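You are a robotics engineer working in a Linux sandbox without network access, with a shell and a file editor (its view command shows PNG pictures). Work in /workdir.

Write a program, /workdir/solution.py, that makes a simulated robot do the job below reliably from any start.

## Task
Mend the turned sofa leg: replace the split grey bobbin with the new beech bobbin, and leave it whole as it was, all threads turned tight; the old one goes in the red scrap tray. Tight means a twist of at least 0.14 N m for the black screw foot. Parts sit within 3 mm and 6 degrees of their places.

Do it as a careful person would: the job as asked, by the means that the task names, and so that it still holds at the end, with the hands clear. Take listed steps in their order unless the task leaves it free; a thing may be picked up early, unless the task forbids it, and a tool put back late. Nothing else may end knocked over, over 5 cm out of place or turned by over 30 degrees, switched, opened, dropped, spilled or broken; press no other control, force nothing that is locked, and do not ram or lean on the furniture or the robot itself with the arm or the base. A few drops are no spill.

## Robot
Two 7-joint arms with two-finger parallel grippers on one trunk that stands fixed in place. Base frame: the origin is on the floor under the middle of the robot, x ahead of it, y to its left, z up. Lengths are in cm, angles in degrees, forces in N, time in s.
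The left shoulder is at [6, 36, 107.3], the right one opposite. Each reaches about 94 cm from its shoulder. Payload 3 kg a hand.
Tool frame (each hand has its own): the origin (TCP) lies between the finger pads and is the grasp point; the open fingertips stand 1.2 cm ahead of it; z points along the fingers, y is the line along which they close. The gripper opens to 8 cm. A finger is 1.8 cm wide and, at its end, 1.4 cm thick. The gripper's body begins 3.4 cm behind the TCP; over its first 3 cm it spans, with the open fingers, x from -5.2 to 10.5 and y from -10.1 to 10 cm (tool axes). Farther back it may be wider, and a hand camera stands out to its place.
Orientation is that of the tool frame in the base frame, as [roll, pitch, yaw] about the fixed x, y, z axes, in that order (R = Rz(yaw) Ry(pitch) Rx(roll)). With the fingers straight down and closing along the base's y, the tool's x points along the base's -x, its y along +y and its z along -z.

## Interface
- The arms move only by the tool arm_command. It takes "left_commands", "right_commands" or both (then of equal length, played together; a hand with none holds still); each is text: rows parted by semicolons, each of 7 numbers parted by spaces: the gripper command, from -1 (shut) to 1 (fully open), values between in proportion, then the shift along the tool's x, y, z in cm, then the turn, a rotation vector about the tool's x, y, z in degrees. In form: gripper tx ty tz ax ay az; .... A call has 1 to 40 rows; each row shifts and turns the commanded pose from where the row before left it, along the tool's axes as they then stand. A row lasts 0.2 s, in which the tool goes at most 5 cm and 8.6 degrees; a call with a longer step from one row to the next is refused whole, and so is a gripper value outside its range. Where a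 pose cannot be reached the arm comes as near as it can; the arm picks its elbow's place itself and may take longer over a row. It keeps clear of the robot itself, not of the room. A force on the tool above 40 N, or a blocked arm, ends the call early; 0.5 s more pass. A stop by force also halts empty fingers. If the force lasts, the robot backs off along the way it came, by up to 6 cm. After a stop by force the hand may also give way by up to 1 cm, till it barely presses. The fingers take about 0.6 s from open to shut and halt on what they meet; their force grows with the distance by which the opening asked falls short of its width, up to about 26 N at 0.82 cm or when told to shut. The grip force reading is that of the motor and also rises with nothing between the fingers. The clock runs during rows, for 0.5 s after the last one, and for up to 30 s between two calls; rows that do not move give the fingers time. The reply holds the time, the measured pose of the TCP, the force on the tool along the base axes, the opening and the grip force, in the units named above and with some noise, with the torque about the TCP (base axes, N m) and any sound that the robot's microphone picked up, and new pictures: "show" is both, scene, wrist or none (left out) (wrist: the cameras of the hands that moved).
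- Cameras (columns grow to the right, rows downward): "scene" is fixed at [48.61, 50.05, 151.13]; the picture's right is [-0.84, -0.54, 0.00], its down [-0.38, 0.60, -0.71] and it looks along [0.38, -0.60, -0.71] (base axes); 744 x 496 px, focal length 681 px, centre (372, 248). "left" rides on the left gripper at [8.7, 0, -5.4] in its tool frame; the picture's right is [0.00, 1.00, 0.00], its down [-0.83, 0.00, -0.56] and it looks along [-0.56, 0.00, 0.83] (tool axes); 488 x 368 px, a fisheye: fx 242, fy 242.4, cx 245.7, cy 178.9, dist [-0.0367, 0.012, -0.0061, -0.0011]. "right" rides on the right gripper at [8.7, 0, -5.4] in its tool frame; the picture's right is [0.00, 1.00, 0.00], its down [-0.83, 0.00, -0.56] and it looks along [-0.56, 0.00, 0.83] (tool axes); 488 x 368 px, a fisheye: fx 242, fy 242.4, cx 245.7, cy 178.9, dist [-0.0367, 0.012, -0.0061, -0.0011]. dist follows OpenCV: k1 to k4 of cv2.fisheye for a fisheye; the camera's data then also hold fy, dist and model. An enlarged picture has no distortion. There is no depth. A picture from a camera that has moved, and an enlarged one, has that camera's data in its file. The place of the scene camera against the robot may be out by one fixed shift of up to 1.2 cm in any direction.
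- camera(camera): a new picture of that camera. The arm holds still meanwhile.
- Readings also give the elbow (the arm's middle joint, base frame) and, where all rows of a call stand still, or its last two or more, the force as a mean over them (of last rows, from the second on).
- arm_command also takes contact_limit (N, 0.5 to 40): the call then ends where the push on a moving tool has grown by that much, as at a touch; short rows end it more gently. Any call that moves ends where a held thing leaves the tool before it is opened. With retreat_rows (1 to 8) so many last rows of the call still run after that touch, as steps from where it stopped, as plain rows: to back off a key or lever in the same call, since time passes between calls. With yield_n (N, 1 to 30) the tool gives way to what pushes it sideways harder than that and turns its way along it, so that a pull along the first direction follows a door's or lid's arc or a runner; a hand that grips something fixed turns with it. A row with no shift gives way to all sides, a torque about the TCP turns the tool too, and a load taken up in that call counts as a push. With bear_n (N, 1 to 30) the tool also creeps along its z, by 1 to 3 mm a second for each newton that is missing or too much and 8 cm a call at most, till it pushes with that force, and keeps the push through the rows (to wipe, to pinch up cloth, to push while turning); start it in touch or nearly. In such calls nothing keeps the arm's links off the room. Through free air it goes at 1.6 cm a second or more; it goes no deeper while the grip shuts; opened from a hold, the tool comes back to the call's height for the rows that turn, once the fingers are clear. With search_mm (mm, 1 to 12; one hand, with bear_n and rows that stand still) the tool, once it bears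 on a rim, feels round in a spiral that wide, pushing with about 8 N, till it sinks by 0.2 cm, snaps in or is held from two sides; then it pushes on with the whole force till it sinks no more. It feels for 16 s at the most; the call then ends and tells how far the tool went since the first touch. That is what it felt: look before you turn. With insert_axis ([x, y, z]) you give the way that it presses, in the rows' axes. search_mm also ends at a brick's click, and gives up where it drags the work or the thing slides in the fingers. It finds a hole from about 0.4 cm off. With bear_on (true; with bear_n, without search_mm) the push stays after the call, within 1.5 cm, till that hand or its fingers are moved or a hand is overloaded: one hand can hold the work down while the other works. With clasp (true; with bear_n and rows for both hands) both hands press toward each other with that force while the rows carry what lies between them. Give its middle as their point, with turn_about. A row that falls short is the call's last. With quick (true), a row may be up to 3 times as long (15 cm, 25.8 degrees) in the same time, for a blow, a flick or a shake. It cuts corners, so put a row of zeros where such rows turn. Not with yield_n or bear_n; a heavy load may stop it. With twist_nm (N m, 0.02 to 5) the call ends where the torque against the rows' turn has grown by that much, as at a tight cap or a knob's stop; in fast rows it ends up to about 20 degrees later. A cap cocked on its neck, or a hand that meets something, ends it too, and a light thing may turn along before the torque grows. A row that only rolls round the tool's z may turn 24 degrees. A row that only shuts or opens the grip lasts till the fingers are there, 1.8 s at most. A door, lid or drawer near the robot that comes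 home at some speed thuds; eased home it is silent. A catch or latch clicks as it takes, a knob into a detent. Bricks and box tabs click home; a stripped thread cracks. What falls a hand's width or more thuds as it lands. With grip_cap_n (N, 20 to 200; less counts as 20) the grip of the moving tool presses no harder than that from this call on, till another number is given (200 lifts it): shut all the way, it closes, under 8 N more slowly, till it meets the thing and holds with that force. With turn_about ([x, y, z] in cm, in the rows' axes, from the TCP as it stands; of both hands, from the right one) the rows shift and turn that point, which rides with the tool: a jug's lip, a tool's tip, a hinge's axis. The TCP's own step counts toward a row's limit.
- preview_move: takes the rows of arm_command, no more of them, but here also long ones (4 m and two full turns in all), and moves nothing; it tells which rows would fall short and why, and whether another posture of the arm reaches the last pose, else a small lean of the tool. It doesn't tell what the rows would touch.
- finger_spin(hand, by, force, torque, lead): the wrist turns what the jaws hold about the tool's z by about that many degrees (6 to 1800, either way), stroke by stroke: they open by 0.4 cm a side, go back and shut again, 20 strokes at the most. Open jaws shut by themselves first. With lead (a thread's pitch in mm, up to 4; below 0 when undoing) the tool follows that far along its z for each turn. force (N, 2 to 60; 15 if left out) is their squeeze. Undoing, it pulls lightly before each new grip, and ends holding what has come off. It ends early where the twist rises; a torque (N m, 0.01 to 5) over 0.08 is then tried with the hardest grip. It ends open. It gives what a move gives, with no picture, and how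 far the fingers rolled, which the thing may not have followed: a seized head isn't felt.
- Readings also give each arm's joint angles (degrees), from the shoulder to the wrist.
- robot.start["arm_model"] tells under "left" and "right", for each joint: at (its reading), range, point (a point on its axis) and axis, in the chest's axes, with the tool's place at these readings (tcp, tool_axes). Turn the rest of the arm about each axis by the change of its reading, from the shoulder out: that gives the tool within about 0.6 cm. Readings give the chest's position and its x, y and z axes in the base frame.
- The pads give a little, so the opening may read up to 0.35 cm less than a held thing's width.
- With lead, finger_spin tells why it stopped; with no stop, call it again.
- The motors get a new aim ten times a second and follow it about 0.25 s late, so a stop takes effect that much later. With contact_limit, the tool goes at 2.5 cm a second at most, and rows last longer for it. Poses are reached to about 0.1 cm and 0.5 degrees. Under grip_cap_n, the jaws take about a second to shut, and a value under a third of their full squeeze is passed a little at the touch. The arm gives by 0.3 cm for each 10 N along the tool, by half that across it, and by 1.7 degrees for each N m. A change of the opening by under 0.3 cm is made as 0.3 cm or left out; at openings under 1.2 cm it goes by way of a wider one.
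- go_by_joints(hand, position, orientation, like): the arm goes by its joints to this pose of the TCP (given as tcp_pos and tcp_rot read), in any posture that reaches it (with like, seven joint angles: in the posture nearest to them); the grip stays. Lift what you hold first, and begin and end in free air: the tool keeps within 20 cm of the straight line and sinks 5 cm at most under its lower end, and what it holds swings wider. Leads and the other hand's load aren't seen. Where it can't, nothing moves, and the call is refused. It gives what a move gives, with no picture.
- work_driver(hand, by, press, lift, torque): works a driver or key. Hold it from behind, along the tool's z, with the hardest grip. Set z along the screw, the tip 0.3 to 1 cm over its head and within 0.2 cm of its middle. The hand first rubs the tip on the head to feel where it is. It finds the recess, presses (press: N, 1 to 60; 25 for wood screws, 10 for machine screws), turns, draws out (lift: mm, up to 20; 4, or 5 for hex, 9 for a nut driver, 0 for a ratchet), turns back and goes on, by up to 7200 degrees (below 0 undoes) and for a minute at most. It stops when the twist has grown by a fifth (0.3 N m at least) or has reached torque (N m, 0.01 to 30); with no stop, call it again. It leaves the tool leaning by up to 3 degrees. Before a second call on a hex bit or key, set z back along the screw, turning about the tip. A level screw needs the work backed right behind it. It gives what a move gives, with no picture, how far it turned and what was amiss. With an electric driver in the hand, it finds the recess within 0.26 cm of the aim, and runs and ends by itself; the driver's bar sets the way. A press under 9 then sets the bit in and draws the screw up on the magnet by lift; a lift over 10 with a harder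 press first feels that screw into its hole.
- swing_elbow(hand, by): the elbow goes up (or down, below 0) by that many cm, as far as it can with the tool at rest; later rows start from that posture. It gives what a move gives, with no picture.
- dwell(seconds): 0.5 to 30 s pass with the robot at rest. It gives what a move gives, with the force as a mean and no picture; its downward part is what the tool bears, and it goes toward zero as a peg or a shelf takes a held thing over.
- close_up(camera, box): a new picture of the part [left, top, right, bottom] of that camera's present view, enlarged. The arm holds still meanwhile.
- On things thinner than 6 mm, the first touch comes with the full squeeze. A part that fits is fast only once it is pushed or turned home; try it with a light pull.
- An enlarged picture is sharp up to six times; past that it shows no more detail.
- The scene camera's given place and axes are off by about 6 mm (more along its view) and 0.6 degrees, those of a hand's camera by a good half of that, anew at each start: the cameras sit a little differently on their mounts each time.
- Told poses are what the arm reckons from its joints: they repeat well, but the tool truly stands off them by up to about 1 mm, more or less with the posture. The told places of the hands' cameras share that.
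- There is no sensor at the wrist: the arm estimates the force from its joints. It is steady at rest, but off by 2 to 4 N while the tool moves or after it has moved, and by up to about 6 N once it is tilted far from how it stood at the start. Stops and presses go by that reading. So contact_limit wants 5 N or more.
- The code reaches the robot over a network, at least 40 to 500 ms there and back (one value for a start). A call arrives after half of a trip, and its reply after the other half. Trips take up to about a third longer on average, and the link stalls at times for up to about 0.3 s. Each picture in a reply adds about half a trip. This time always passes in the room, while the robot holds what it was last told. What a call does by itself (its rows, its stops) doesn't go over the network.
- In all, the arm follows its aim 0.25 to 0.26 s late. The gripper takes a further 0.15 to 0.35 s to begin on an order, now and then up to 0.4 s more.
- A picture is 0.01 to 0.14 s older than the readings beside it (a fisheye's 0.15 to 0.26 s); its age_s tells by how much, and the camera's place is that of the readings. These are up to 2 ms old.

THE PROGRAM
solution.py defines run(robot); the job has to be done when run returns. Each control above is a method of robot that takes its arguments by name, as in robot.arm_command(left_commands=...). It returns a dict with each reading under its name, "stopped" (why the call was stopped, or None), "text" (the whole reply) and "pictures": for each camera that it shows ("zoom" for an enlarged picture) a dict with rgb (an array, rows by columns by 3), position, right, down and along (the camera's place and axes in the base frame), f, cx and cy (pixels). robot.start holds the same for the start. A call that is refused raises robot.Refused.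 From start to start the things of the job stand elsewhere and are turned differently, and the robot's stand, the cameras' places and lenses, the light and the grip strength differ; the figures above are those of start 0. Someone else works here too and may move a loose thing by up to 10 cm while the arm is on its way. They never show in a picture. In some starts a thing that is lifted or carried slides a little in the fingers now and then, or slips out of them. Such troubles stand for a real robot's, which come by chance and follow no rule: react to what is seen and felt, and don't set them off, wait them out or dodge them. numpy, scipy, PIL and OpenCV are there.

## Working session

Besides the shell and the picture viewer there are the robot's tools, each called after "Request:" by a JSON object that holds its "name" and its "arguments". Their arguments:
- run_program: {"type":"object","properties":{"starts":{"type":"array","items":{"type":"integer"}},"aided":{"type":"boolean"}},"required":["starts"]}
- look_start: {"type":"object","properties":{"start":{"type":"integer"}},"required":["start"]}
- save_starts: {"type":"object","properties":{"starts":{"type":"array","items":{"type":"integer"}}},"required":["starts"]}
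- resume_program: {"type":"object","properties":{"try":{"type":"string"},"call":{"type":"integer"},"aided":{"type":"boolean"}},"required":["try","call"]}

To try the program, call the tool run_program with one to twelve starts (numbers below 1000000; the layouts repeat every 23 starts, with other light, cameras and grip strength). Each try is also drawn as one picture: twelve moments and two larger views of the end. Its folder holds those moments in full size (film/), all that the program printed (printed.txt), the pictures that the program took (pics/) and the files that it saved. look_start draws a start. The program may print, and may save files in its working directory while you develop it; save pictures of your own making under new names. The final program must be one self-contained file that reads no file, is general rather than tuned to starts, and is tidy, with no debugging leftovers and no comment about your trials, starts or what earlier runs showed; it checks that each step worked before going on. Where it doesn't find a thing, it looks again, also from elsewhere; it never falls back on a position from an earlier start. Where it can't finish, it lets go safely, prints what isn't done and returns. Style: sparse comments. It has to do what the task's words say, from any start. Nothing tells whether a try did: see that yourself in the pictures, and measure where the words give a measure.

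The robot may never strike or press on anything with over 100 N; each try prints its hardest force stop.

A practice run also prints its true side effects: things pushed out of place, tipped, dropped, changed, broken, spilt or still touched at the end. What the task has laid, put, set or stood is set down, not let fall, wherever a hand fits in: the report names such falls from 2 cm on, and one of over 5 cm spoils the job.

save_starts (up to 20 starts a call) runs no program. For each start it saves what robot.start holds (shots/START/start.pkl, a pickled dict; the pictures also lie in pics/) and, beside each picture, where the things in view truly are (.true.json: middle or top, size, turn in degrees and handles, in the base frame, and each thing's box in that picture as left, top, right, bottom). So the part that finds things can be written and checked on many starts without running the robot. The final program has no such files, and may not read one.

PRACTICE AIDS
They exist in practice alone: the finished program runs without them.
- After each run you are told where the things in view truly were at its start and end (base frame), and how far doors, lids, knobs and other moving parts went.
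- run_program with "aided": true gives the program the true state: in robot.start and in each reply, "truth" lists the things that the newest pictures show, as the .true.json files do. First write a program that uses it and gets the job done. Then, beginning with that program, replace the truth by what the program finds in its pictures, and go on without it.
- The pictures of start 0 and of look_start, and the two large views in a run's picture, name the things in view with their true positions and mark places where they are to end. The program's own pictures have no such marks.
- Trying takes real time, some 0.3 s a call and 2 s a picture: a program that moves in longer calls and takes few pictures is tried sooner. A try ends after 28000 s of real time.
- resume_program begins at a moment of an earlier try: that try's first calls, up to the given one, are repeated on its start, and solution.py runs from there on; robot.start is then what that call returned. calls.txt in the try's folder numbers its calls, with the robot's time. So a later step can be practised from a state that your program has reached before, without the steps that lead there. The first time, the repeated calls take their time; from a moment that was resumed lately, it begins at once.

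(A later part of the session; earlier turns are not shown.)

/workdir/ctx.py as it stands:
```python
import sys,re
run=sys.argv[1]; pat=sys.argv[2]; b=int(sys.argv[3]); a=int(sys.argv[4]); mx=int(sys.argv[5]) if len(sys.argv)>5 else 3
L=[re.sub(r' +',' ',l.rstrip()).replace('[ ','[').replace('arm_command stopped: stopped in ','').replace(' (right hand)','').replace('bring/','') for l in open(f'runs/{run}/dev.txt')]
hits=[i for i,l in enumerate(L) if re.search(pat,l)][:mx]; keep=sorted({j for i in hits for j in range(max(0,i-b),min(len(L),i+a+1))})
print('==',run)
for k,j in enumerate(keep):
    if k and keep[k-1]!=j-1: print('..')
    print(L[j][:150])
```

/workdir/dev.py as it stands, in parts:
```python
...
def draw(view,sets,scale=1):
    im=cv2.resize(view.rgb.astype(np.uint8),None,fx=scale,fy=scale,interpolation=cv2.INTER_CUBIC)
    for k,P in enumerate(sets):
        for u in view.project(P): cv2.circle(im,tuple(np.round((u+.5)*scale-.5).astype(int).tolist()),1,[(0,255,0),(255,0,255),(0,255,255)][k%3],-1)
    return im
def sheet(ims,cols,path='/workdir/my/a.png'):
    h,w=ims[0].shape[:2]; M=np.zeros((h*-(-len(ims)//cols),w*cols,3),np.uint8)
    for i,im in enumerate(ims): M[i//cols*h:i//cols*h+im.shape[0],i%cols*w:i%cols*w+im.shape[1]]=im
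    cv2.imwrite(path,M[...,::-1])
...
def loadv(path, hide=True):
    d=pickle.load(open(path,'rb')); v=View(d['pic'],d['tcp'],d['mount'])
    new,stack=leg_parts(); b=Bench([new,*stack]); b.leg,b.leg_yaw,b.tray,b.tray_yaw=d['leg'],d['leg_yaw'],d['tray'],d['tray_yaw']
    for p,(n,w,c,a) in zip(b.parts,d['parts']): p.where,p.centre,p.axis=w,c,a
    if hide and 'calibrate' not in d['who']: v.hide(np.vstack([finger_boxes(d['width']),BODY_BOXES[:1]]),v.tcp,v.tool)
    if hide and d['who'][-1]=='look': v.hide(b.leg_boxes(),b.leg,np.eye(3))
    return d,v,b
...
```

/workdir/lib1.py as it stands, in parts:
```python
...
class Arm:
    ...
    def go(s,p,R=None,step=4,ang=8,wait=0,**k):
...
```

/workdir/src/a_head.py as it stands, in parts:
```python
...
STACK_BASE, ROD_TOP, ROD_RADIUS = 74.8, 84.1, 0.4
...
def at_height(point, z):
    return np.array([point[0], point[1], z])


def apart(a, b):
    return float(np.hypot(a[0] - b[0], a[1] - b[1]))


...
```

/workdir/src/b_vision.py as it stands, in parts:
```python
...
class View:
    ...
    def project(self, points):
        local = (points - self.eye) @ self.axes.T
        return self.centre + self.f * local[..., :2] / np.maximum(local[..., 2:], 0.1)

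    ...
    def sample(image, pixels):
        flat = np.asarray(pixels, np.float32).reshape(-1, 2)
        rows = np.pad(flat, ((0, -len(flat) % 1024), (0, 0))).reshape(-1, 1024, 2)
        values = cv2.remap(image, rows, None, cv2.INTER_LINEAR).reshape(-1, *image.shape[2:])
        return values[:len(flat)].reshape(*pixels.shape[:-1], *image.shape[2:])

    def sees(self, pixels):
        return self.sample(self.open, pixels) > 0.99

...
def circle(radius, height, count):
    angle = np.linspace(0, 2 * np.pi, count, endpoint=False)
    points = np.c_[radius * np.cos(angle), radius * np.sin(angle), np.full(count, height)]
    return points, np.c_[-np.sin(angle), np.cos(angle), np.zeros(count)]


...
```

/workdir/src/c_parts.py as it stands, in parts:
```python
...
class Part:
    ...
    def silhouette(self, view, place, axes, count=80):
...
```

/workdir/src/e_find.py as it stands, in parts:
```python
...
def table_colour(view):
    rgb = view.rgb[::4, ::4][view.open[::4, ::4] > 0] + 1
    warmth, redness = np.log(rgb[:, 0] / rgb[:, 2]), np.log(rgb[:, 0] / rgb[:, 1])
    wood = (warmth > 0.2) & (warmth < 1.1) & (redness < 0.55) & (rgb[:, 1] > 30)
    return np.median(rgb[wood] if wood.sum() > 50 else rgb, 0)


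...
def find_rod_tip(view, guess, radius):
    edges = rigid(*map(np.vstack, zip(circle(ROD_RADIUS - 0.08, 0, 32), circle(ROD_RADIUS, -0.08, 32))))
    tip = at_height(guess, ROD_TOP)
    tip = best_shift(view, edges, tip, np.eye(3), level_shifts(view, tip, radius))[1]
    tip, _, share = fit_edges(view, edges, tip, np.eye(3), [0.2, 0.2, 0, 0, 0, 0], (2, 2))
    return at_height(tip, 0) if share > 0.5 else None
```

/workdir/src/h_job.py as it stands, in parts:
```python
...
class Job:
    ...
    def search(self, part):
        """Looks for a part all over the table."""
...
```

View /workdir/my/a.png

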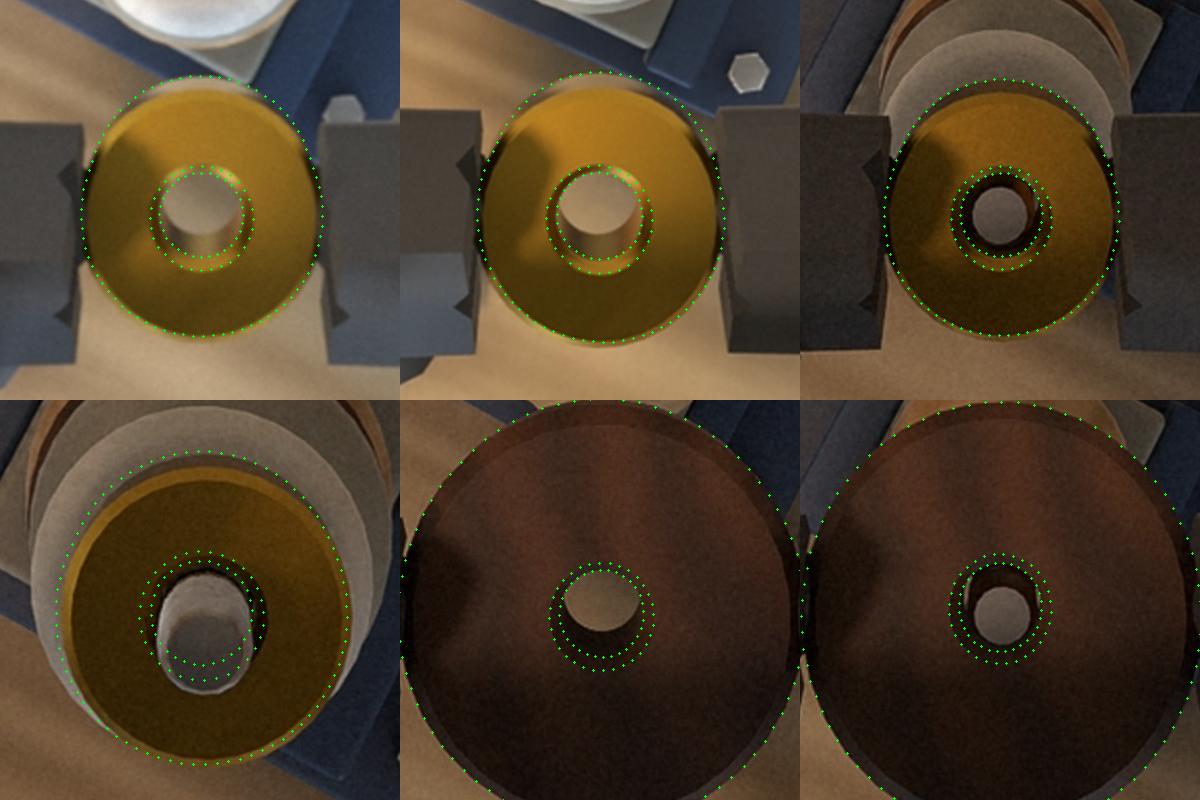

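```bash
cd /workdir && awk '$1>=163 && $1<=172' runs/017_start59/joints.txt | sed 's/  */ /g; s/\[ /[/g; s/arm_c //' | cut -c1-130; cat > ex11.py <<'EOF'
def run(robot):
    A=Arm(robot,'right'); A.grip=-1
    def st(t): print(t,'cmd',(A.cp).round(2),'err',(A.p-A.cp).round(2),'f',A.f.round(1),'w',A.w,(A.r['stopped'] or '')[:20])
    st('s')
    for k in range(10): A.go(A.cp-[0,0,.15],wait=2); st('d')
    A.go(A.cp+[0,0,1.5],wait=2); st('u')
    for lim in (6,8,10):
        A.go(A.cp-[0,0,2.5],step=.5,contact_limit=lim); st('g%d'%lim)
        A.go([*A.cp[:2],84.8],wait=2); st('u')
EOF
cat lib1.py ex11.py > solution.py
```

```text
163 318.5 r [76.63 1.63 86.41] err [0.02 0.04 0.06] az28 t40 [22 50 3 90 -27 0 -157] [33 -24 121] [0 -1 -1] 4.08
164 319.5 r [76.61 1.52 86.3 ] err [-0. -0.07 -0.05] az28 t40 [22 50 4 90 -27 0 -158] [33 -24 121] [0 -2 -1] 4.08
165 320.6 r [76.62 1.61 86.37] err [0.01 0.02 0.02] az28 t40 [22 50 4 90 -27 0 -158] [33 -24 121] [0 -2 -2] 4.08
166 322.9 r [76.6 1.62 84.9 ] err [-0.01 0.03 -0.04] az28 t40 [22 52 3 89 -27 -1 -157] [34 -24 120] [1 -1 -1] 4.08
167 323.9 r [76.6 1.62 84.92] err [-0.01 0.03 -0.02] az28 t40 [22 52 3 89 -27 -1 -157] [34 -24 120] [1 -1 -1] 4.08
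169 326.3 r [76.63 1.6 84.37] err [0.02 0.01 5.3 ] az28 t40 [22 53 3 89 -28 -2 -157] [34 -24 120] [1 -2 -2] 4.08
170 327.4 r [76.62 1.61 84.47] err [-0.01 0.01 0. ] az28 t40 [22 53 3 89 -28 -2 -157] [34 -24 120] [1 -2 -2] 4.08
171 328.5 r [76.6 1.58 84.32] err [-0.03 -0.02 5.27] az28 t40 [22 53 3 88 -28 -2 -157] [34 -24 120] [1 -2 -1] 4.08
172 330.0 r [76.62 1.63 87.4 ] err [0.01 0.04 0.05] az28 t40 [21 49 5 90 -28 1 -157] [33 -25 122] [0 -2 -2] 4.08
```

Request:
{"name": "resume_program", "arguments": {"try": "017_start59", "call": 167, "aided": true}}

```text
start 59: the program ran to its end; ended at 347 s after 17 calls; force stops 0; side effects: leg collar is still touched; picture: runs/018_start59/film.png
truly, at the start (base frame, cm): new beech bobbin middle [59.1, 0.6, 74.2], turned -14.0 degrees; dark leg collar middle [76.5, 1.5, 77.8], turned -90.0 degrees; grey leg baluster middle [76.5, 1.5, 79.6], turned -90.0 degrees; white leg bead middle [76.5, 1.5, 81.5], turned -90.0 degrees; brass leg ferrule middle [76.5, 1.5, 82.6], turned -90.0 degrees; black screw foot middle [76.5, 1.5, 84.1], turned -90.0 degrees; split grey bobbin middle [76.5, 1.5, 76.0], turned -90.0 degrees; scrap tray top [73.6, -12.3, 73.4], turned -90.0 degrees; green velvet swatch middle [64.0, 28.8, 74.4], turned -90.0 degrees; teal corduroy swatch middle [62.0, 36.4, 74.4], turned -90.0 degrees; brass post cap middle [60.0, 42.8, 73.6], turned -90.0 degrees; ribbed card rest middle [72.0, 32.6, 73.6], turned -90.0 degrees; brass post cap middle [60.0, 47.6, 73.6], turned -90.0 degrees; red canvas swatch middle [78.0, 28.8, 74.4], turned -90.0 degrees; blue twill swatch middle [78.2, 36.4, 74.4], turned -90.0 degrees; sample book back board middle [74.2, 45.2, 76.0], turned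 -90.0 degrees
truly, at the end (base frame, cm): new beech bobbin middle [76.5, 1.5, 76.0], turned -3.0 degrees; dark leg collar middle [76.5, 1.6, 83.6], turned -79.0 degrees; grey leg baluster middle [63.5, -7.0, 74.3], turned -84.0 degrees; white leg bead middle [60.6, 11.0, 73.6], turned -77.0 degrees; brass leg ferrule middle [71.0, 12.5, 73.5], turned -102.0 degrees; black screw foot middle [66.6, 5.0, 73.9], turned 69.0 degrees; split grey bobbin middle [73.8, -12.3, 74.6], turned -164.0 degrees; scrap tray top [73.6, -12.3, 73.4], turned -90.0 degrees; red scrap tray middle [73.6, -12.3, 74.4], turned -90.0 degrees; sofa leg leaflet middle [99.2, 1.5, 86.3], turned -90.0 degrees; red canvas swatch middle [78.0, 28.8, 74.4], turned -90.0 degrees; green velvet swatch middle [64.0, 28.8, 74.4], turned -90.0 degrees; ribbed card rest middle [72.0, 32.6, 73.6], turned -90.0 degrees; blue twill swatch middle [78.2, 36.4, 74.4], turned -90.0 degrees; teal corduroy swatch middle [62.0, 36.4, 74.4], turned -90.0 degrees; brass post cap middle [60.0, 42.8, 73.6], turned -90.0 degrees
s cmd [76.61  1.64 84.93] err [0. 0. 0.] f [ 0.7 -1.4 -1. ] w 4.08 
d cmd [76.61  1.64 84.78] err [-0.01  0.    0.  ] f [ 0.8 -1.2 -0.8] w 4.08 
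d cmd [76.61  1.64 84.63] err [0. 0. 0.] f [ 0.8 -1.6 -0.6] w 4.08 
d cmd [76.61  1.64 84.48] err [ 0.03 -0.01  0.02] f [ 0.8 -1.3 -0.8] w 4.08 
d cmd [76.61  1.64 84.33] err [ 0.01 -0.02  0.04] f [ 0.9 -1.5  0. ] w 4.08 
d cmd [76.61  1.64 84.18] err [ 0.02 -0.02 -0.02] f [ 0.8 -1.5 -1.3] w 4.08 
d cmd [76.61  1.64 84.03] err [ 0.01 -0.02  0.02] f [ 0.9 -1.4 -1. ] w 4.08 
d cmd [76.61  1.64 83.88] err [ 0.03 -0.05 -0.03] f [ 0.7 -1.9 -0.5] w 4.08 
d cmd [76.61  1.64 83.73] err [ 0.03 -0.03  0.  ] f [ 0.5 -1.7 -0.5] w 4.08 
d cmd [76.61  1.64 83.58] err [ 0.03 -0.03  0.06] f [ 0.7 -1.5 -0.2] w 4.08 
d cmd [76.61  1.64 83.43] err [-0.03 -0.03 -0.03] f [ 1.  -1.7 -0.1] w 4.08 
u cmd [76.61  1.64 84.93] err [-0.03  0.    0.03] f [ 1.  -1.5 -1.2] w 4.08 
g6 cmd [76.61  1.64 82.43] err [ 0.01 -0.03  0.05] f [ 1.1 -1.4 -0.7] w 4.08 
u cmd [76.61  1.64 84.8 ] err [-0.02 -0.02  0.03] f [ 0.6 -0.6 -0.9] w 4.08 
g8 cmd [76.61  1.64 82.3 ] err [-0.01  0.    0.05] f [ 1.5 -2.6 -0.4] w 4.08 
u cmd [76.61  1.64 84.8 ] err [-0.04 -0.01  0.04] f [ 0.4 -2.3 -2.3] w 4.08 
g10 cmd [76.61  1.64 82.3 ] err [ 0.03 -0.03  0.05] f [-0.4 -3.8  0.1] w 4.08 
u cmd [76.61  1.64 84.8 ] err [-0.04 -0.    0.06] f [ 0.  -1.3 -1.3] w 4.08
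```

```bash
cd /workdir && python3 - <<'EOF'
import glob,re,collections
C=collections.defaultdict(list)
for f in sorted(glob.glob('runs/017_*/dev.txt')):
    cur=None
    for l in open(f):
        w=l.split()
        if w[1] in('grasp','set_down','thread','screw_on','unscrew','tighten','park','pick_up','scrap','search'): cur=w[1]+' '+(w[2] if w[1]=='thread' else '')
        m=re.search(r'stopped in row (\d+).*the force.*\[(.*)\]',l)
        if m: C[cur].append((f.split('start')[1][:2],int(m[1]),float(m[2].split(',')[2])))
for k,v in C.items(): print(k,' '.join('%s:r%d@%.2f'%x for x in v))
EOF
for r in 50 53 54 57; do python3 ctx.py 017_start$r 'TROUBLE.*slipped' 5 9 1 | grep -v view | grep -v "TROUBLE in [ptl]"; done
```

```text
thread collar 46:r8@85.47 50:r3@84.40 50:r2@84.39 53:r7@85.65 53:r3@84.46 53:r6@82.91 53:r3@82.62 53:r8@85.58 53:r5@85.55 59:r4@84.37 59:r2@84.32 63:r7@85.51 68:r7@85.59
thread ferrule 46:r3@84.23 53:r3@84.30 53:r2@84.28 59:r3@84.33 68:r3@84.36 68:r2@84.42
screw_on  49:r7@85.27 49:r3@85.27 50:r5@85.36 50:r4@85.36 51:r5@85.30 51:r3@85.30 53:r4@85.22 53:r4@85.22 56:r6@85.25 56:r3@85.25 59:r5@85.66 59:r3@85.66
thread bead 50:r5@82.55 63:r6@85.54 68:r7@85.58 68:r3@84.36 68:r3@84.32
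set_down  53:r9@74.56 53:r11@76.65 53:r2@76.60 54:r11@75.12 54:r2@75.14 59:r9@74.91
thread new 53:r17@76.42 59:r6@85.68 59:r3@85.69
== 017_start50
 274.2 sight_near new bobbin [67.76 -4.31 74.29] ax[0.01 -0. 1. ] share 0.98 mis 0.08 err [-0.14 0.09 0.09] tilt 0 1.1s
 276.7 grasp new bobbin [67.67 -4.26 74.7 ] az-27 t40 r0 right call 131
 281.9 -> None w 4.75 [67.68 -4.3 78.94]
 281.9 thread new bobbin right call 134
 283.8 call 135 row 6: the held thing left [71.21, -1.59, 84.6]
 284.7 search new bobbin right call 136
 287.7 sight_anywhere new bobbin [66.27 -10.55 74.4 ] ax[-0.01 0.01 1. ] share 0.78 mis 0.26 err [-0.13 -0.05 0.2 ] tilt 180 2.2s
 292.8 sight_near new bobbin [66.3 -10.48 74.26] ax[0.01 0.01 1. ] share 0.85 mis 0.06 err [-0.1 0.02 0.06] tilt 180 0.4s
 292.8 pick_up new bobbin right call 141
 296.6 sight_near new bobbin [66.37 -10.41 74.28] ax[0.01 0.01 1. ] share 0.99 mis 0.17 err [-0.03 0.09 0.08] tilt 180 0.8s
 298.7 grasp new bobbin [66.28 -10.46 74.7 ] az29 t40 r0 right call 145
== 017_start53
 478.0 sight_near ferrule [68. -5.46 73.53] ax[0.01 0. 1. ] share 0.92 mis 0.55 err [0. 0.04 0.03] tilt 0 1.1s
 480.8 grasp ferrule [67.91 -5.5 74.7 ] az26 t40 r0 right call 251
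 486.0 -> None w 2.46 [67.88 -5.52 78.88]
 486.0 thread ferrule right call 254
 489.2 call 256 row 6: the held thing left [73.38, -0.33, 86.62]
 490.3 search ferrule right call 257
 493.6 sight_anywhere ferrule [68.54 -3.19 73.29] ax[0. -0.01 1. ] share 0.76 mis 0.94 err [-0.16 0.11 -0.21] tilt 0 1.9s
 498.5 sight_near ferrule [68.65 -3.2 73.37] ax[0.01 -0.01 1. ] share 0.98 mis 0.73 err [-0.05 0.1 -0.13] tilt 0 0.3s
 498.5 pick_up ferrule right call 262
 503.7 sight_near ferrule [68.69 -3.2 73.51] ax[0. -0. 1.] share 0.92 mis 0.26 err [-0.01 0.1 0.01] tilt 0 1.0s
 506.4 grasp ferrule [68.6 -3.15 74.7 ] az-26 t40 r0 right call 266
== 017_start54
 268.3 sight_near new bobbin [82.49 11.46 74.26] ax[-0. -0. 1.] share 0.98 mis 0.11 err [-0.01 -0.04 0.06] tilt 0 1.1s
 270.5 grasp new bobbin [82.4 11.5 74.7] az-24 t40 r0 left call 136
 276.6 -> None w 4.68 [82.45 11.53 78.92]
 276.6 thread new bobbin left call 140
 278.2 call 141 row 6 (left hand): the held thing left [77.71, 4.56, 84.07]
 279.0 search new bobbin left call 142
 282.0 sight_anywhere new bobbin [86.42 6.9 74.36] ax[0.01 0. 1. ] share 0.90 mis 0.09 err [0.02 0.1 0.16] tilt 180 2.3s
 286.8 sight_near new bobbin [86.43 6.88 74.32] ax[0. -0. 1.] share 0.77 mis 0.03 err [0.03 0.08 0.12] tilt 180 0.5s
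 286.8 pick_up new bobbin left call 147
 286.8 pick_up new bobbin left call 147
== 017_start57
 204.4 sight_near collar [60.51 -11.45 73.46] ax[0. 0. 1.] share 0.95 mis 0.21 err [-0.09 -0.05 -0.04] tilt 0 0.6s
 204.4 lift_off split bobbin right call 105
 208.6 grasp split bobbin [76.4 1.43 76.9 ] az28 t40 r0 right call 106
 216.0 call 110 row 7: the held thing left [76.34, 1.48, 85.73]
 216.8 TROUBLE in grasp the split bobbin slipped out of the fingers
 216.8 search split bobbin right call 111
 219.5 sight_anywhere split bobbin None true [76.5 1.5 76. ] tilt 0 2.3s
 223.8 sight_anywhere split bobbin None true [76.5 1.5 76. ] tilt 0 2.0s
 227.9 sight_anywhere split bobbin None true [76.5 1.5 76. ] tilt 0 1.9s
```

```bash
cd /workdir && cat >> dev.py <<'EOF'
NAMES = {'new bobbin': 'new beech', 'split bobbin': 'split', 'collar': 'collar', 'baluster': 'baluster', 'bead': 'bead', 'ferrule': 'ferrule', 'foot': 'foot'}
def true_of(d,part):
    for k,t in d['truth'].items():
        if NAMES[part.name] in k: return np.array(t['centre']),t['tilt']
def index(pat='runs/017_*'):
    out=[]
    for r in sorted(glob.glob(pat)):
        for l in open(r+'/dev.txt'):
            w=l.split()
            if len(w)>3 and w[1]=='view': out.append((r+'/v%03d.pkl'%int(w[2]),w[3]))
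    return out
def crop(v,c,sets,h=100,scale=2):
    im=draw(v,sets,scale); u=(v.project(c)*scale).astype(int)
    return np.pad(im,((h,h),(h,h),(0,0)))[max(u[1],0):max(u[1],0)+2*h,max(u[0],0):max(u[0],0)+2*h]
EOF
cat > t10.py <<'EOF'
from dev import *
import collections
C=collections.defaultdict(list); ims=[]
for f,who in index():
    if who.endswith('pick_up/look') or who.endswith('park/look') or 'confirm' in who or who=='survey' or 'locate_tray' in who:
        d,v,b=loadv(f); tc=table_colour(v)
        for p in b.parts:
            t=true_of(d,p)
            if t is None or t[0][2]>75 or t[1] not in (0,180): continue
            rim=p.silhouette(v,t[0],np.eye(3),24)[0]; px=v.project(np.vstack([t[0]+k*(rim-t[0]) for k in (.6,.72,.84)])); s=v.sees(px)
            if s.mean()>.95: C[p.name].append(np.log((np.median(v.sample(v.rgb,px),0)+1)/tc))
    if who=='bring/thread' and len(ims)<24 and ('start68' in f or 'start59' in f or 'start53' in f):
        d,v,b=loadv(f)
        if apart(d['tcp'],b.leg)>2:
            tip=find_rod_tip(v,b.leg,.7); c=at_height(tip,ROD_TOP)
            ims.append(crop(v,c,[c+circle(.32,0,12)[0],c+circle(.4,-.08,12)[0]],90,3))
for k,x in C.items():
    x=np.array(x); m=np.median(x,0); o=x-m; ch=np.linalg.norm(o-o.mean(1,keepdims=True),axis=1)
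    print(k,len(x),np.exp(m),'chroma p50/95/max',np.percentile(ch,[50,95,100]),'bright',np.percentile(o.mean(1),[0,5,95,100]))
sheet(ims,8)
EOF
python3 t10.py
```

```text
new bobbin 48 [1.19 1.11 1.01] chroma p50/95/max [0.02 0.05 0.06] bright [-0.26 -0.1   0.07  0.09]
foot 38 [0.35 0.38 0.47] chroma p50/95/max [0.03 0.07 0.1 ] bright [-0.16 -0.14  0.19  0.23]
ferrule 57 [0.75 0.63 0.22] chroma p50/95/max [0.07 0.76 0.82] bright [-0.14 -0.07  1.27  1.37]
bead 27 [1.3  1.45 1.77] chroma p50/95/max [0.02 0.04 0.06] bright [-0.05 -0.04  0.1   0.13]
baluster 23 [0.94 1.   1.13] chroma p50/95/max [0.02 0.04 0.05] bright [-0.13 -0.12  0.12  0.16]
collar 29 [0.62 0.51 0.51] chroma p50/95/max [0.04 0.12 0.24] bright [-0.13 -0.11  0.22  0.28]
split bobbin 11 [0.61 0.66 0.77] chroma p50/95/max [0.01 0.05 0.06] bright [-0.03 -0.03  0.1   0.12]
```

View /workdir/my/a.png

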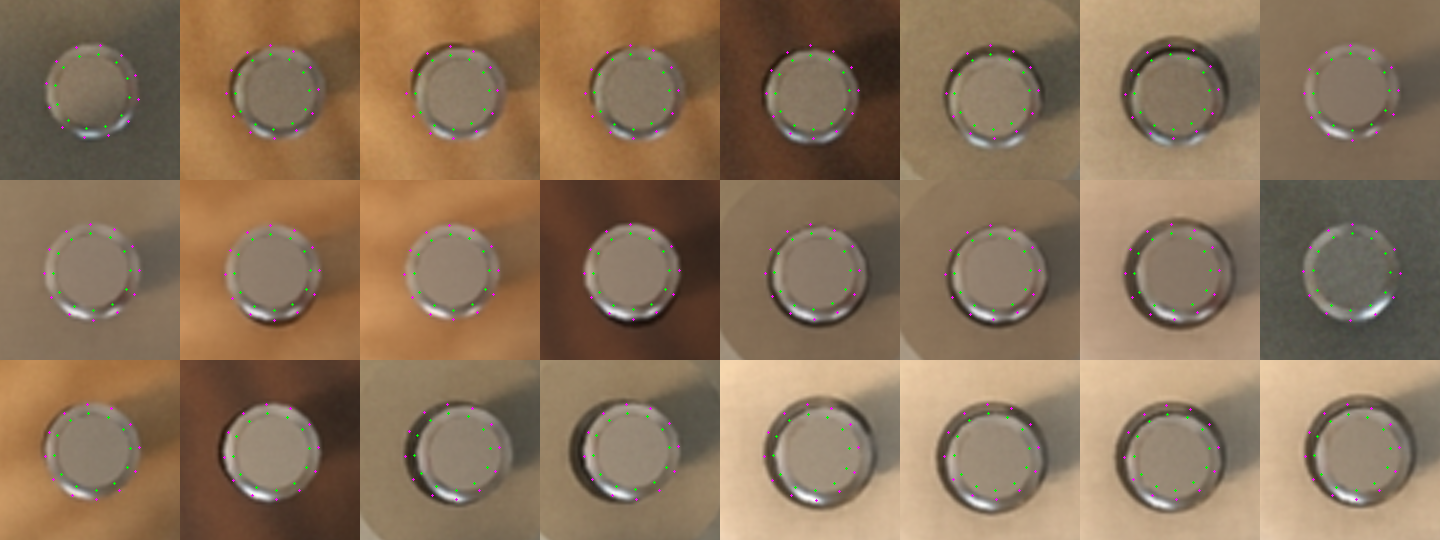

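```bash
cd /workdir && ls && wc -l src/*.py && cat build.sh && cat src/a_head.py src/b_vision.py src/c_parts.py
```

```text
build.sh
ctx.py
dev.py
dev.txt
devhook.py
ed.py
ex1.py
ex10.py
ex11.py
ex2.py
ex3.py
ex4.py
ex5.py
ex6.py
ex7.py
ex8.py
ex9.py
joints.txt
kin0.py
lay.py
lib0.py
lib1.py
m.py
mont.py
my
pics
runs
shots
solution.py
src
start0
summ.py
t1.py
t10.py
t2.py
t3.py
t4.py
t5.py
t6.py
t7.py
t8.py
t9.py
v1.py
v2.py
v3.py
v4.py
v5.py
v6.py
v7.py
v8.py
vis0.py
   47 src/a_head.py
  121 src/b_vision.py
   84 src/c_parts.py
  140 src/d_bench.py
  170 src/e_find.py
  167 src/f_arm.py
   87 src/g_plan.py
  424 src/h_job.py
 1240 total
#!/bin/bash
cd /workdir; cat src/*.py > solution.py
for f in "$@"; do cat $f >> solution.py; done
python3 -c "exec(open('solution.py').read())" && python3 -m pyflakes solution.py 2>/dev/null; wc -l solution.py
"""Mends the turned sofa leg: takes it apart, swaps the split bobbin for the new one and rebuilds it."""
from contextlib import suppress
from dataclasses import dataclass, field, replace
from functools import cached_property, partial
from itertools import product

import cv2
import numpy as np
from scipy.spatial.transform import Rotation

UP = np.array([0.0, 0.0, 1.0])
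TABLE = 73.0
TRAY_FLOOR, TRAY_RIM, TRAY_HALF = 73.4, 75.8, 5.0
PLATE_TOP, PLATE_HALF, PLINTH_HALF = 73.5, (3.3, 5.8), (2.9, 3.8)
STACK_BASE, ROD_TOP, ROD_RADIUS = 74.8, 84.1, 0.4


class Trouble(Exception):
    """A step did not work and may be tried again."""


def turn(axis, degrees):
    return Rotation.from_rotvec(np.asarray(axis, float) * degrees, degrees=True).as_matrix()


def heading(degrees):
    return np.array([np.cos(np.radians(degrees)), np.sin(np.radians(degrees)), 0.0])


def unit(v):
    return v / (np.linalg.norm(v, axis=-1, keepdims=True) + 1e-12)


def angle_between(a, b):
    return np.degrees(np.arccos(np.clip(unit(a) @ unit(b), -1, 1)))


def at_height(point, z):
    return np.array([point[0], point[1], z])


def apart(a, b):
    return float(np.hypot(a[0] - b[0], a[1] - b[1]))


def grid(xs, ys, zs=(0.0,)):
    return np.stack(np.meshgrid(xs, ys, zs, indexing="ij"), -1).reshape(-1, 3)


# ---------------------------------------------------------------- pictures

CAMERA_AXES = np.array([[0.0, 1.0, 0.0], [-0.8272, 0.0, -0.5619], [-0.5619, 0.0, 0.8272]])
NOMINAL_MOUNT = (np.array([8.7, 0.0, -5.4]), CAMERA_AXES)


class View:
    """An enlarged picture of a hand camera, placed by the tool's pose and the camera's place on it."""

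    def __init__(self, picture, tcp, mount):
        self.tcp, self.tool = tcp, np.array([picture["right"], picture["down"], picture["along"]]).T @ CAMERA_AXES
        self.eye, self.axes = tcp + self.tool @ mount[0], mount[1] @ self.tool.T
        self.f, self.centre = picture["f"], np.array([picture["cx"], picture["cy"]]) - 0.5
        self.rgb = np.asarray(picture["rgb"], np.float32)
        self.size = np.array(self.rgb.shape[1::-1])
        tone = cv2.GaussianBlur(np.log(self.rgb + 30), (0, 0), 0.9)
        self.slopes = [cv2.Sobel(tone, cv2.CV_32F, *d, ksize=3) / 8 for d in ((1, 0), (0, 1))]
        self.open = np.ones(self.rgb.shape[:2], np.float32)

    def project(self, points):
        local = (points - self.eye) @ self.axes.T
        return self.centre + self.f * local[..., :2] / np.maximum(local[..., 2:], 0.1)

    def rays(self, pixels):
        flat = (pixels - self.centre) / self.f
        return np.concatenate([flat, np.ones_like(flat[..., :1])], -1) @ self.axes

    def pixels_per_cm(self, point):
        return self.f / max((point - self.eye) @ self.axes[2], 0.1)

    @staticmethod
    def sample(image, pixels):
        flat = np.asarray(pixels, np.float32).reshape(-1, 2)
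        rows = np.pad(flat, ((0, -len(flat) % 1024), (0, 0))).reshape(-1, 1024, 2)
        values = cv2.remap(image, rows, None, cv2.INTER_LINEAR).reshape(-1, *image.shape[2:])
        return values[:len(flat)].reshape(*pixels.shape[:-1], *image.shape[2:])

    def sees(self, pixels):
        return self.sample(self.open, pixels) > 0.99

    def contrast(self, pixels, normals):
        """The colour step across each normal, less what runs along the edge."""
        dx, dy = (self.sample(s, pixels) for s in self.slopes)
        nx, ny = normals[..., :1], normals[..., 1:]
        across = np.linalg.norm(dx * nx + dy * ny, axis=-1)
        return np.maximum(across - np.linalg.norm(dy * nx - dx * ny, axis=-1), 0)

    def edge_normals(self, points, tangents):
        pixels = self.project(points)
        along = unit(self.project(points + 0.01 * tangents) - pixels)
        return pixels, np.stack([along[..., 1], -along[..., 0]], -1)

    def hide(self, boxes, origin, axes):
        """Marks what lies behind the boxes (n x 3 x 2, in the given frame) as unseen."""
        pixels = (grid(np.arange(0, self.size[0], 4), np.arange(0, self.size[1], 4))[:, :2] + 1.5)
        ways = (self.rays(pixels) @ axes)[:, None, :, None]
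        reach = (boxes - ((self.eye - origin) @ axes)[:, None]) / np.where(abs(ways) < 1e-9, 1e-9, ways)
        enter, leave = reach.min(-1).max(-1), reach.max(-1).min(-1)
        hit = ((enter < leave) & (enter > 0)).any(1).reshape(-1, len(np.arange(0, self.size[1], 4))).T
        self.open *= 1 - cv2.resize(hit.astype(np.float32), tuple(self.size), interpolation=cv2.INTER_NEAREST)


def edge_scores(view, points, tangents, shifts):
    """For each shift of the model edges: how well the picture bears them out, and the share in sight."""
    normals = view.edge_normals(points, tangents)[1]
    pixels = view.project(points + shifts[:, None])
    seen = view.sees(pixels)
    strength = view.contrast(pixels, normals)
    return (seen * strength / (strength + 0.02)).sum(1) / (seen.sum(1) + 0.15 * len(points)), seen.mean(1)


def fit_edges(view, edges, place, axes, spread, ranges=(5, 3, 2, 2)):
    """Pulls a model onto the picture's edges; spread bounds its shift (cm) and turn (degrees) per base axis.

    Returns the place, the axes and the share of the visible model edges that were found.
    """
    scale = np.r_[spread[:3], np.radians(spread[3:])]
    total, share = np.zeros(6), 0.0
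    for limit in ranges:
        points, tangents = edges(view, place, axes)
        pixels, normals = view.edge_normals(points, tangents)
        steps = np.arange(-limit - 1, limit + 1.01, 0.5)
        profile = view.contrast(pixels[:, None] + steps[:, None] * normals[:, None], normals[:, None])
        peaks = (profile[:, 1:-1] >= profile[:, :-2]) & (profile[:, 1:-1] > profile[:, 2:])
        best = 1 + np.argmax(peaks * np.sqrt(profile[:, 1:-1]) * np.exp(-(steps[1:-1] / limit) ** 2), 1)
        rows = np.arange(len(best))
        before, peak, after = (profile[rows, best + k] for k in (-1, 0, 1))
        miss = steps[best] + np.clip(0.25 * (after - before) / (2 * peak - before - after + 1e-9), -0.5, 0.5)
        seen = view.sees(pixels)
        trust = seen * peaks[rows, best - 1] * np.clip(peak / 0.02 - 0.2, 0, 1)
        pull = np.stack([((view.project(points + 0.01 * e) - pixels) * normals).sum(1) for e in np.eye(3)], 1) / 0.01
        design = np.c_[pull, np.cross(points - place, pull)] * scale
        step = np.zeros(6)
        for _ in range(6):
            weight = trust / (1 + ((miss - design @ step) / (0.4 * limit)) ** 2) ** 2
            step = np.linalg.solve(design.T @ (design * weight[:, None]) + np.eye(6),
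                                   design.T @ (weight * miss) - total)
        total += step
        share = float(((abs(miss - design @ step) < 1.3) * (trust > 0.4)).sum() / max(seen.sum(), 0.4 * len(seen)))
        place = place + step[:3] * scale[:3]
        axes = Rotation.from_rotvec(step[3:] * scale[3:]).as_matrix() @ axes
    return place, axes, share


def segments(ends, count):
    ends = np.asarray(ends, float)
    part = (np.arange(count) + 0.5)[:, None, None] / count
    points = ends[:, 0] + part * (ends[:, 1] - ends[:, 0])
    return points.reshape(-1, 3), np.tile(unit(ends[:, 1] - ends[:, 0]), (count, 1))


def circle(radius, height, count):
    angle = np.linspace(0, 2 * np.pi, count, endpoint=False)
    points = np.c_[radius * np.cos(angle), radius * np.sin(angle), np.full(count, height)]
    return points, np.c_[-np.sin(angle), np.cos(angle), np.zeros(count)]


def rigid(points, tangents):
    return lambda view, place, axes: (place + points @ axes.T, tangents @ axes.T)


# ---------------------------------------------------------------- the things of the job

@dataclass(eq=False)
class Part:
    """A turned part: its outline as (radius, height) pairs, and its colour as a multiple of the table's."""
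    name: str
    outline: tuple
    colour: tuple
    bored: bool = True
    reversible: bool = True
    centre: np.ndarray = None
    axis: np.ndarray = field(default_factory=UP.copy)
    where: str = "leg"

    def __post_init__(self):
        profile = np.array(self.outline, float)
        self.radius, self.height = profile.max(0)
        self.profile = profile - [0, self.height / 2]
        self.skin = np.vstack([circle(r, z, 40)[0] for r, z in self.profile])

    def rest_height(self, axis):
        """Height of the middle over what the part lies on."""
        return float(np.max(self.profile @ [np.hypot(*axis[:2]), -axis[2]]))

    def silhouette(self, view, place, axes, count=80):
        skin = place + self.skin @ axes.T
        pixels = view.project(skin)
        loop = cv2.convexHull(pixels.astype(np.float32), returnPoints=False)[:, 0]
        loop = np.r_[loop, loop[0]]
        run = np.r_[0, np.cumsum(np.linalg.norm(np.diff(pixels[loop], axis=0), axis=1))]
        stops = np.linspace(0, run[-1], count, endpoint=False)
        points = np.stack([np.interp(stops, run, skin[loop, k]) for k in range(3)], 1)
        return points, unit(np.roll(points, -1, 0) - np.roll(points, 1, 0))

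    def bore(self, view, place, axes, count=32):
        """The two rims of the bore's mouth on the face that is turned to the camera."""
        facing = unit(view.eye - place) @ axes[:, 2]
        if abs(facing) < 0.6 or (facing > 0 and not self.bored):
            return np.zeros((0, 3)), np.zeros((0, 3))
        rims = [circle(r, np.sign(facing) * (self.height / 2 - sunk), count) for r, sunk in ((0.45, 0.1), (0.55, 0))]
        return rigid(*map(np.vstack, zip(*rims)))(view, place, axes)

    def edges(self, view, place, axes):
        return tuple(map(np.vstack, zip(self.silhouette(view, place, axes), self.bore(view, place, axes))))


def leg_parts():
    """The new bobbin, and the leg's parts from the bottom up."""
    def mirrored(half, height):
        return tuple(half) + tuple((r, height - z) for r, z in reversed(half) if z < height / 2)

    bobbin = mirrored([(1.75, 0), (2.15, 0.36), (2.41, 0.77), (2.5, 1.25)], 2.5)
    baluster = ((1.55, 0), (1.95, 0.4), (2.1, 0.9), (1.99, 1.5), (1.68, 2.1), (1.25, 2.6))
    return Part("new bobbin", bobbin, (1.25, 1.15, 1.05), where="table"), [
        Part("split bobbin", bobbin, (0.55, 0.65, 0.85)),
        Part("collar", mirrored([(2.0, 0), (2.2, 0.2)], 1.0), (0.55, 0.45, 0.5)),
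        Part("baluster", baluster, (0.9, 1.1, 1.35), reversible=False),
        Part("bead", mirrored([(1.2, 0), (1.5, 0.17), (1.65, 0.37), (1.7, 0.6)], 1.2), (1.25, 1.55, 2.0)),
        Part("ferrule", mirrored([(1.2, 0), (1.3, 0.1)], 1.0), (1.0, 0.9, 0.25)),
        Part("foot", mirrored([(1.2, 0), (1.57, 0.3)], 1.8), (0.28, 0.34, 0.45), bored=False, reversible=False)]


def axes_along(axis):
    side = unit(np.cross(axis, [0.36, 0.48, 0.8]))
    return np.c_[side, np.cross(axis, side), axis]


def pad_edges(opening):
    ends = np.array([[(0.87, 0.1, 0.95), (0.87, 0.8, 0.95)], [(0.87, 0.93, 0.78), (0.87, 0.94, -0.47)],
                     [(0.7, 0.81, -0.56), (-0.75, 0.81, -0.56)], [(-0.87, 0.15, -0.56), (-0.87, 0.7, -0.56)]])
    ends[..., 1] += opening / 2
    return segments(np.vstack([ends, ends * [1, -1, 1]]), 10)


def camera_mount(view, opening):
    """Where the camera truly sits on the hand, from where it sees the finger pads."""
    edges = rigid(*pad_edges(opening))
    flat = np.arange(-0.9, 0.91, 0.05)
    shifts = grid(flat, flat, np.arange(-1.2, 1.21, 0.15)) @ view.axes
    best = shifts[np.argmax(edge_scores(view, *edges(view, view.tcp, view.tool), shifts)[0])]
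    place, axes, share = fit_edges(view, edges, view.tcp + best, view.tool, [1, 1, 1, 0, 0, 0.5])
    return ((view.eye - place) @ axes, view.axes @ axes), share
```

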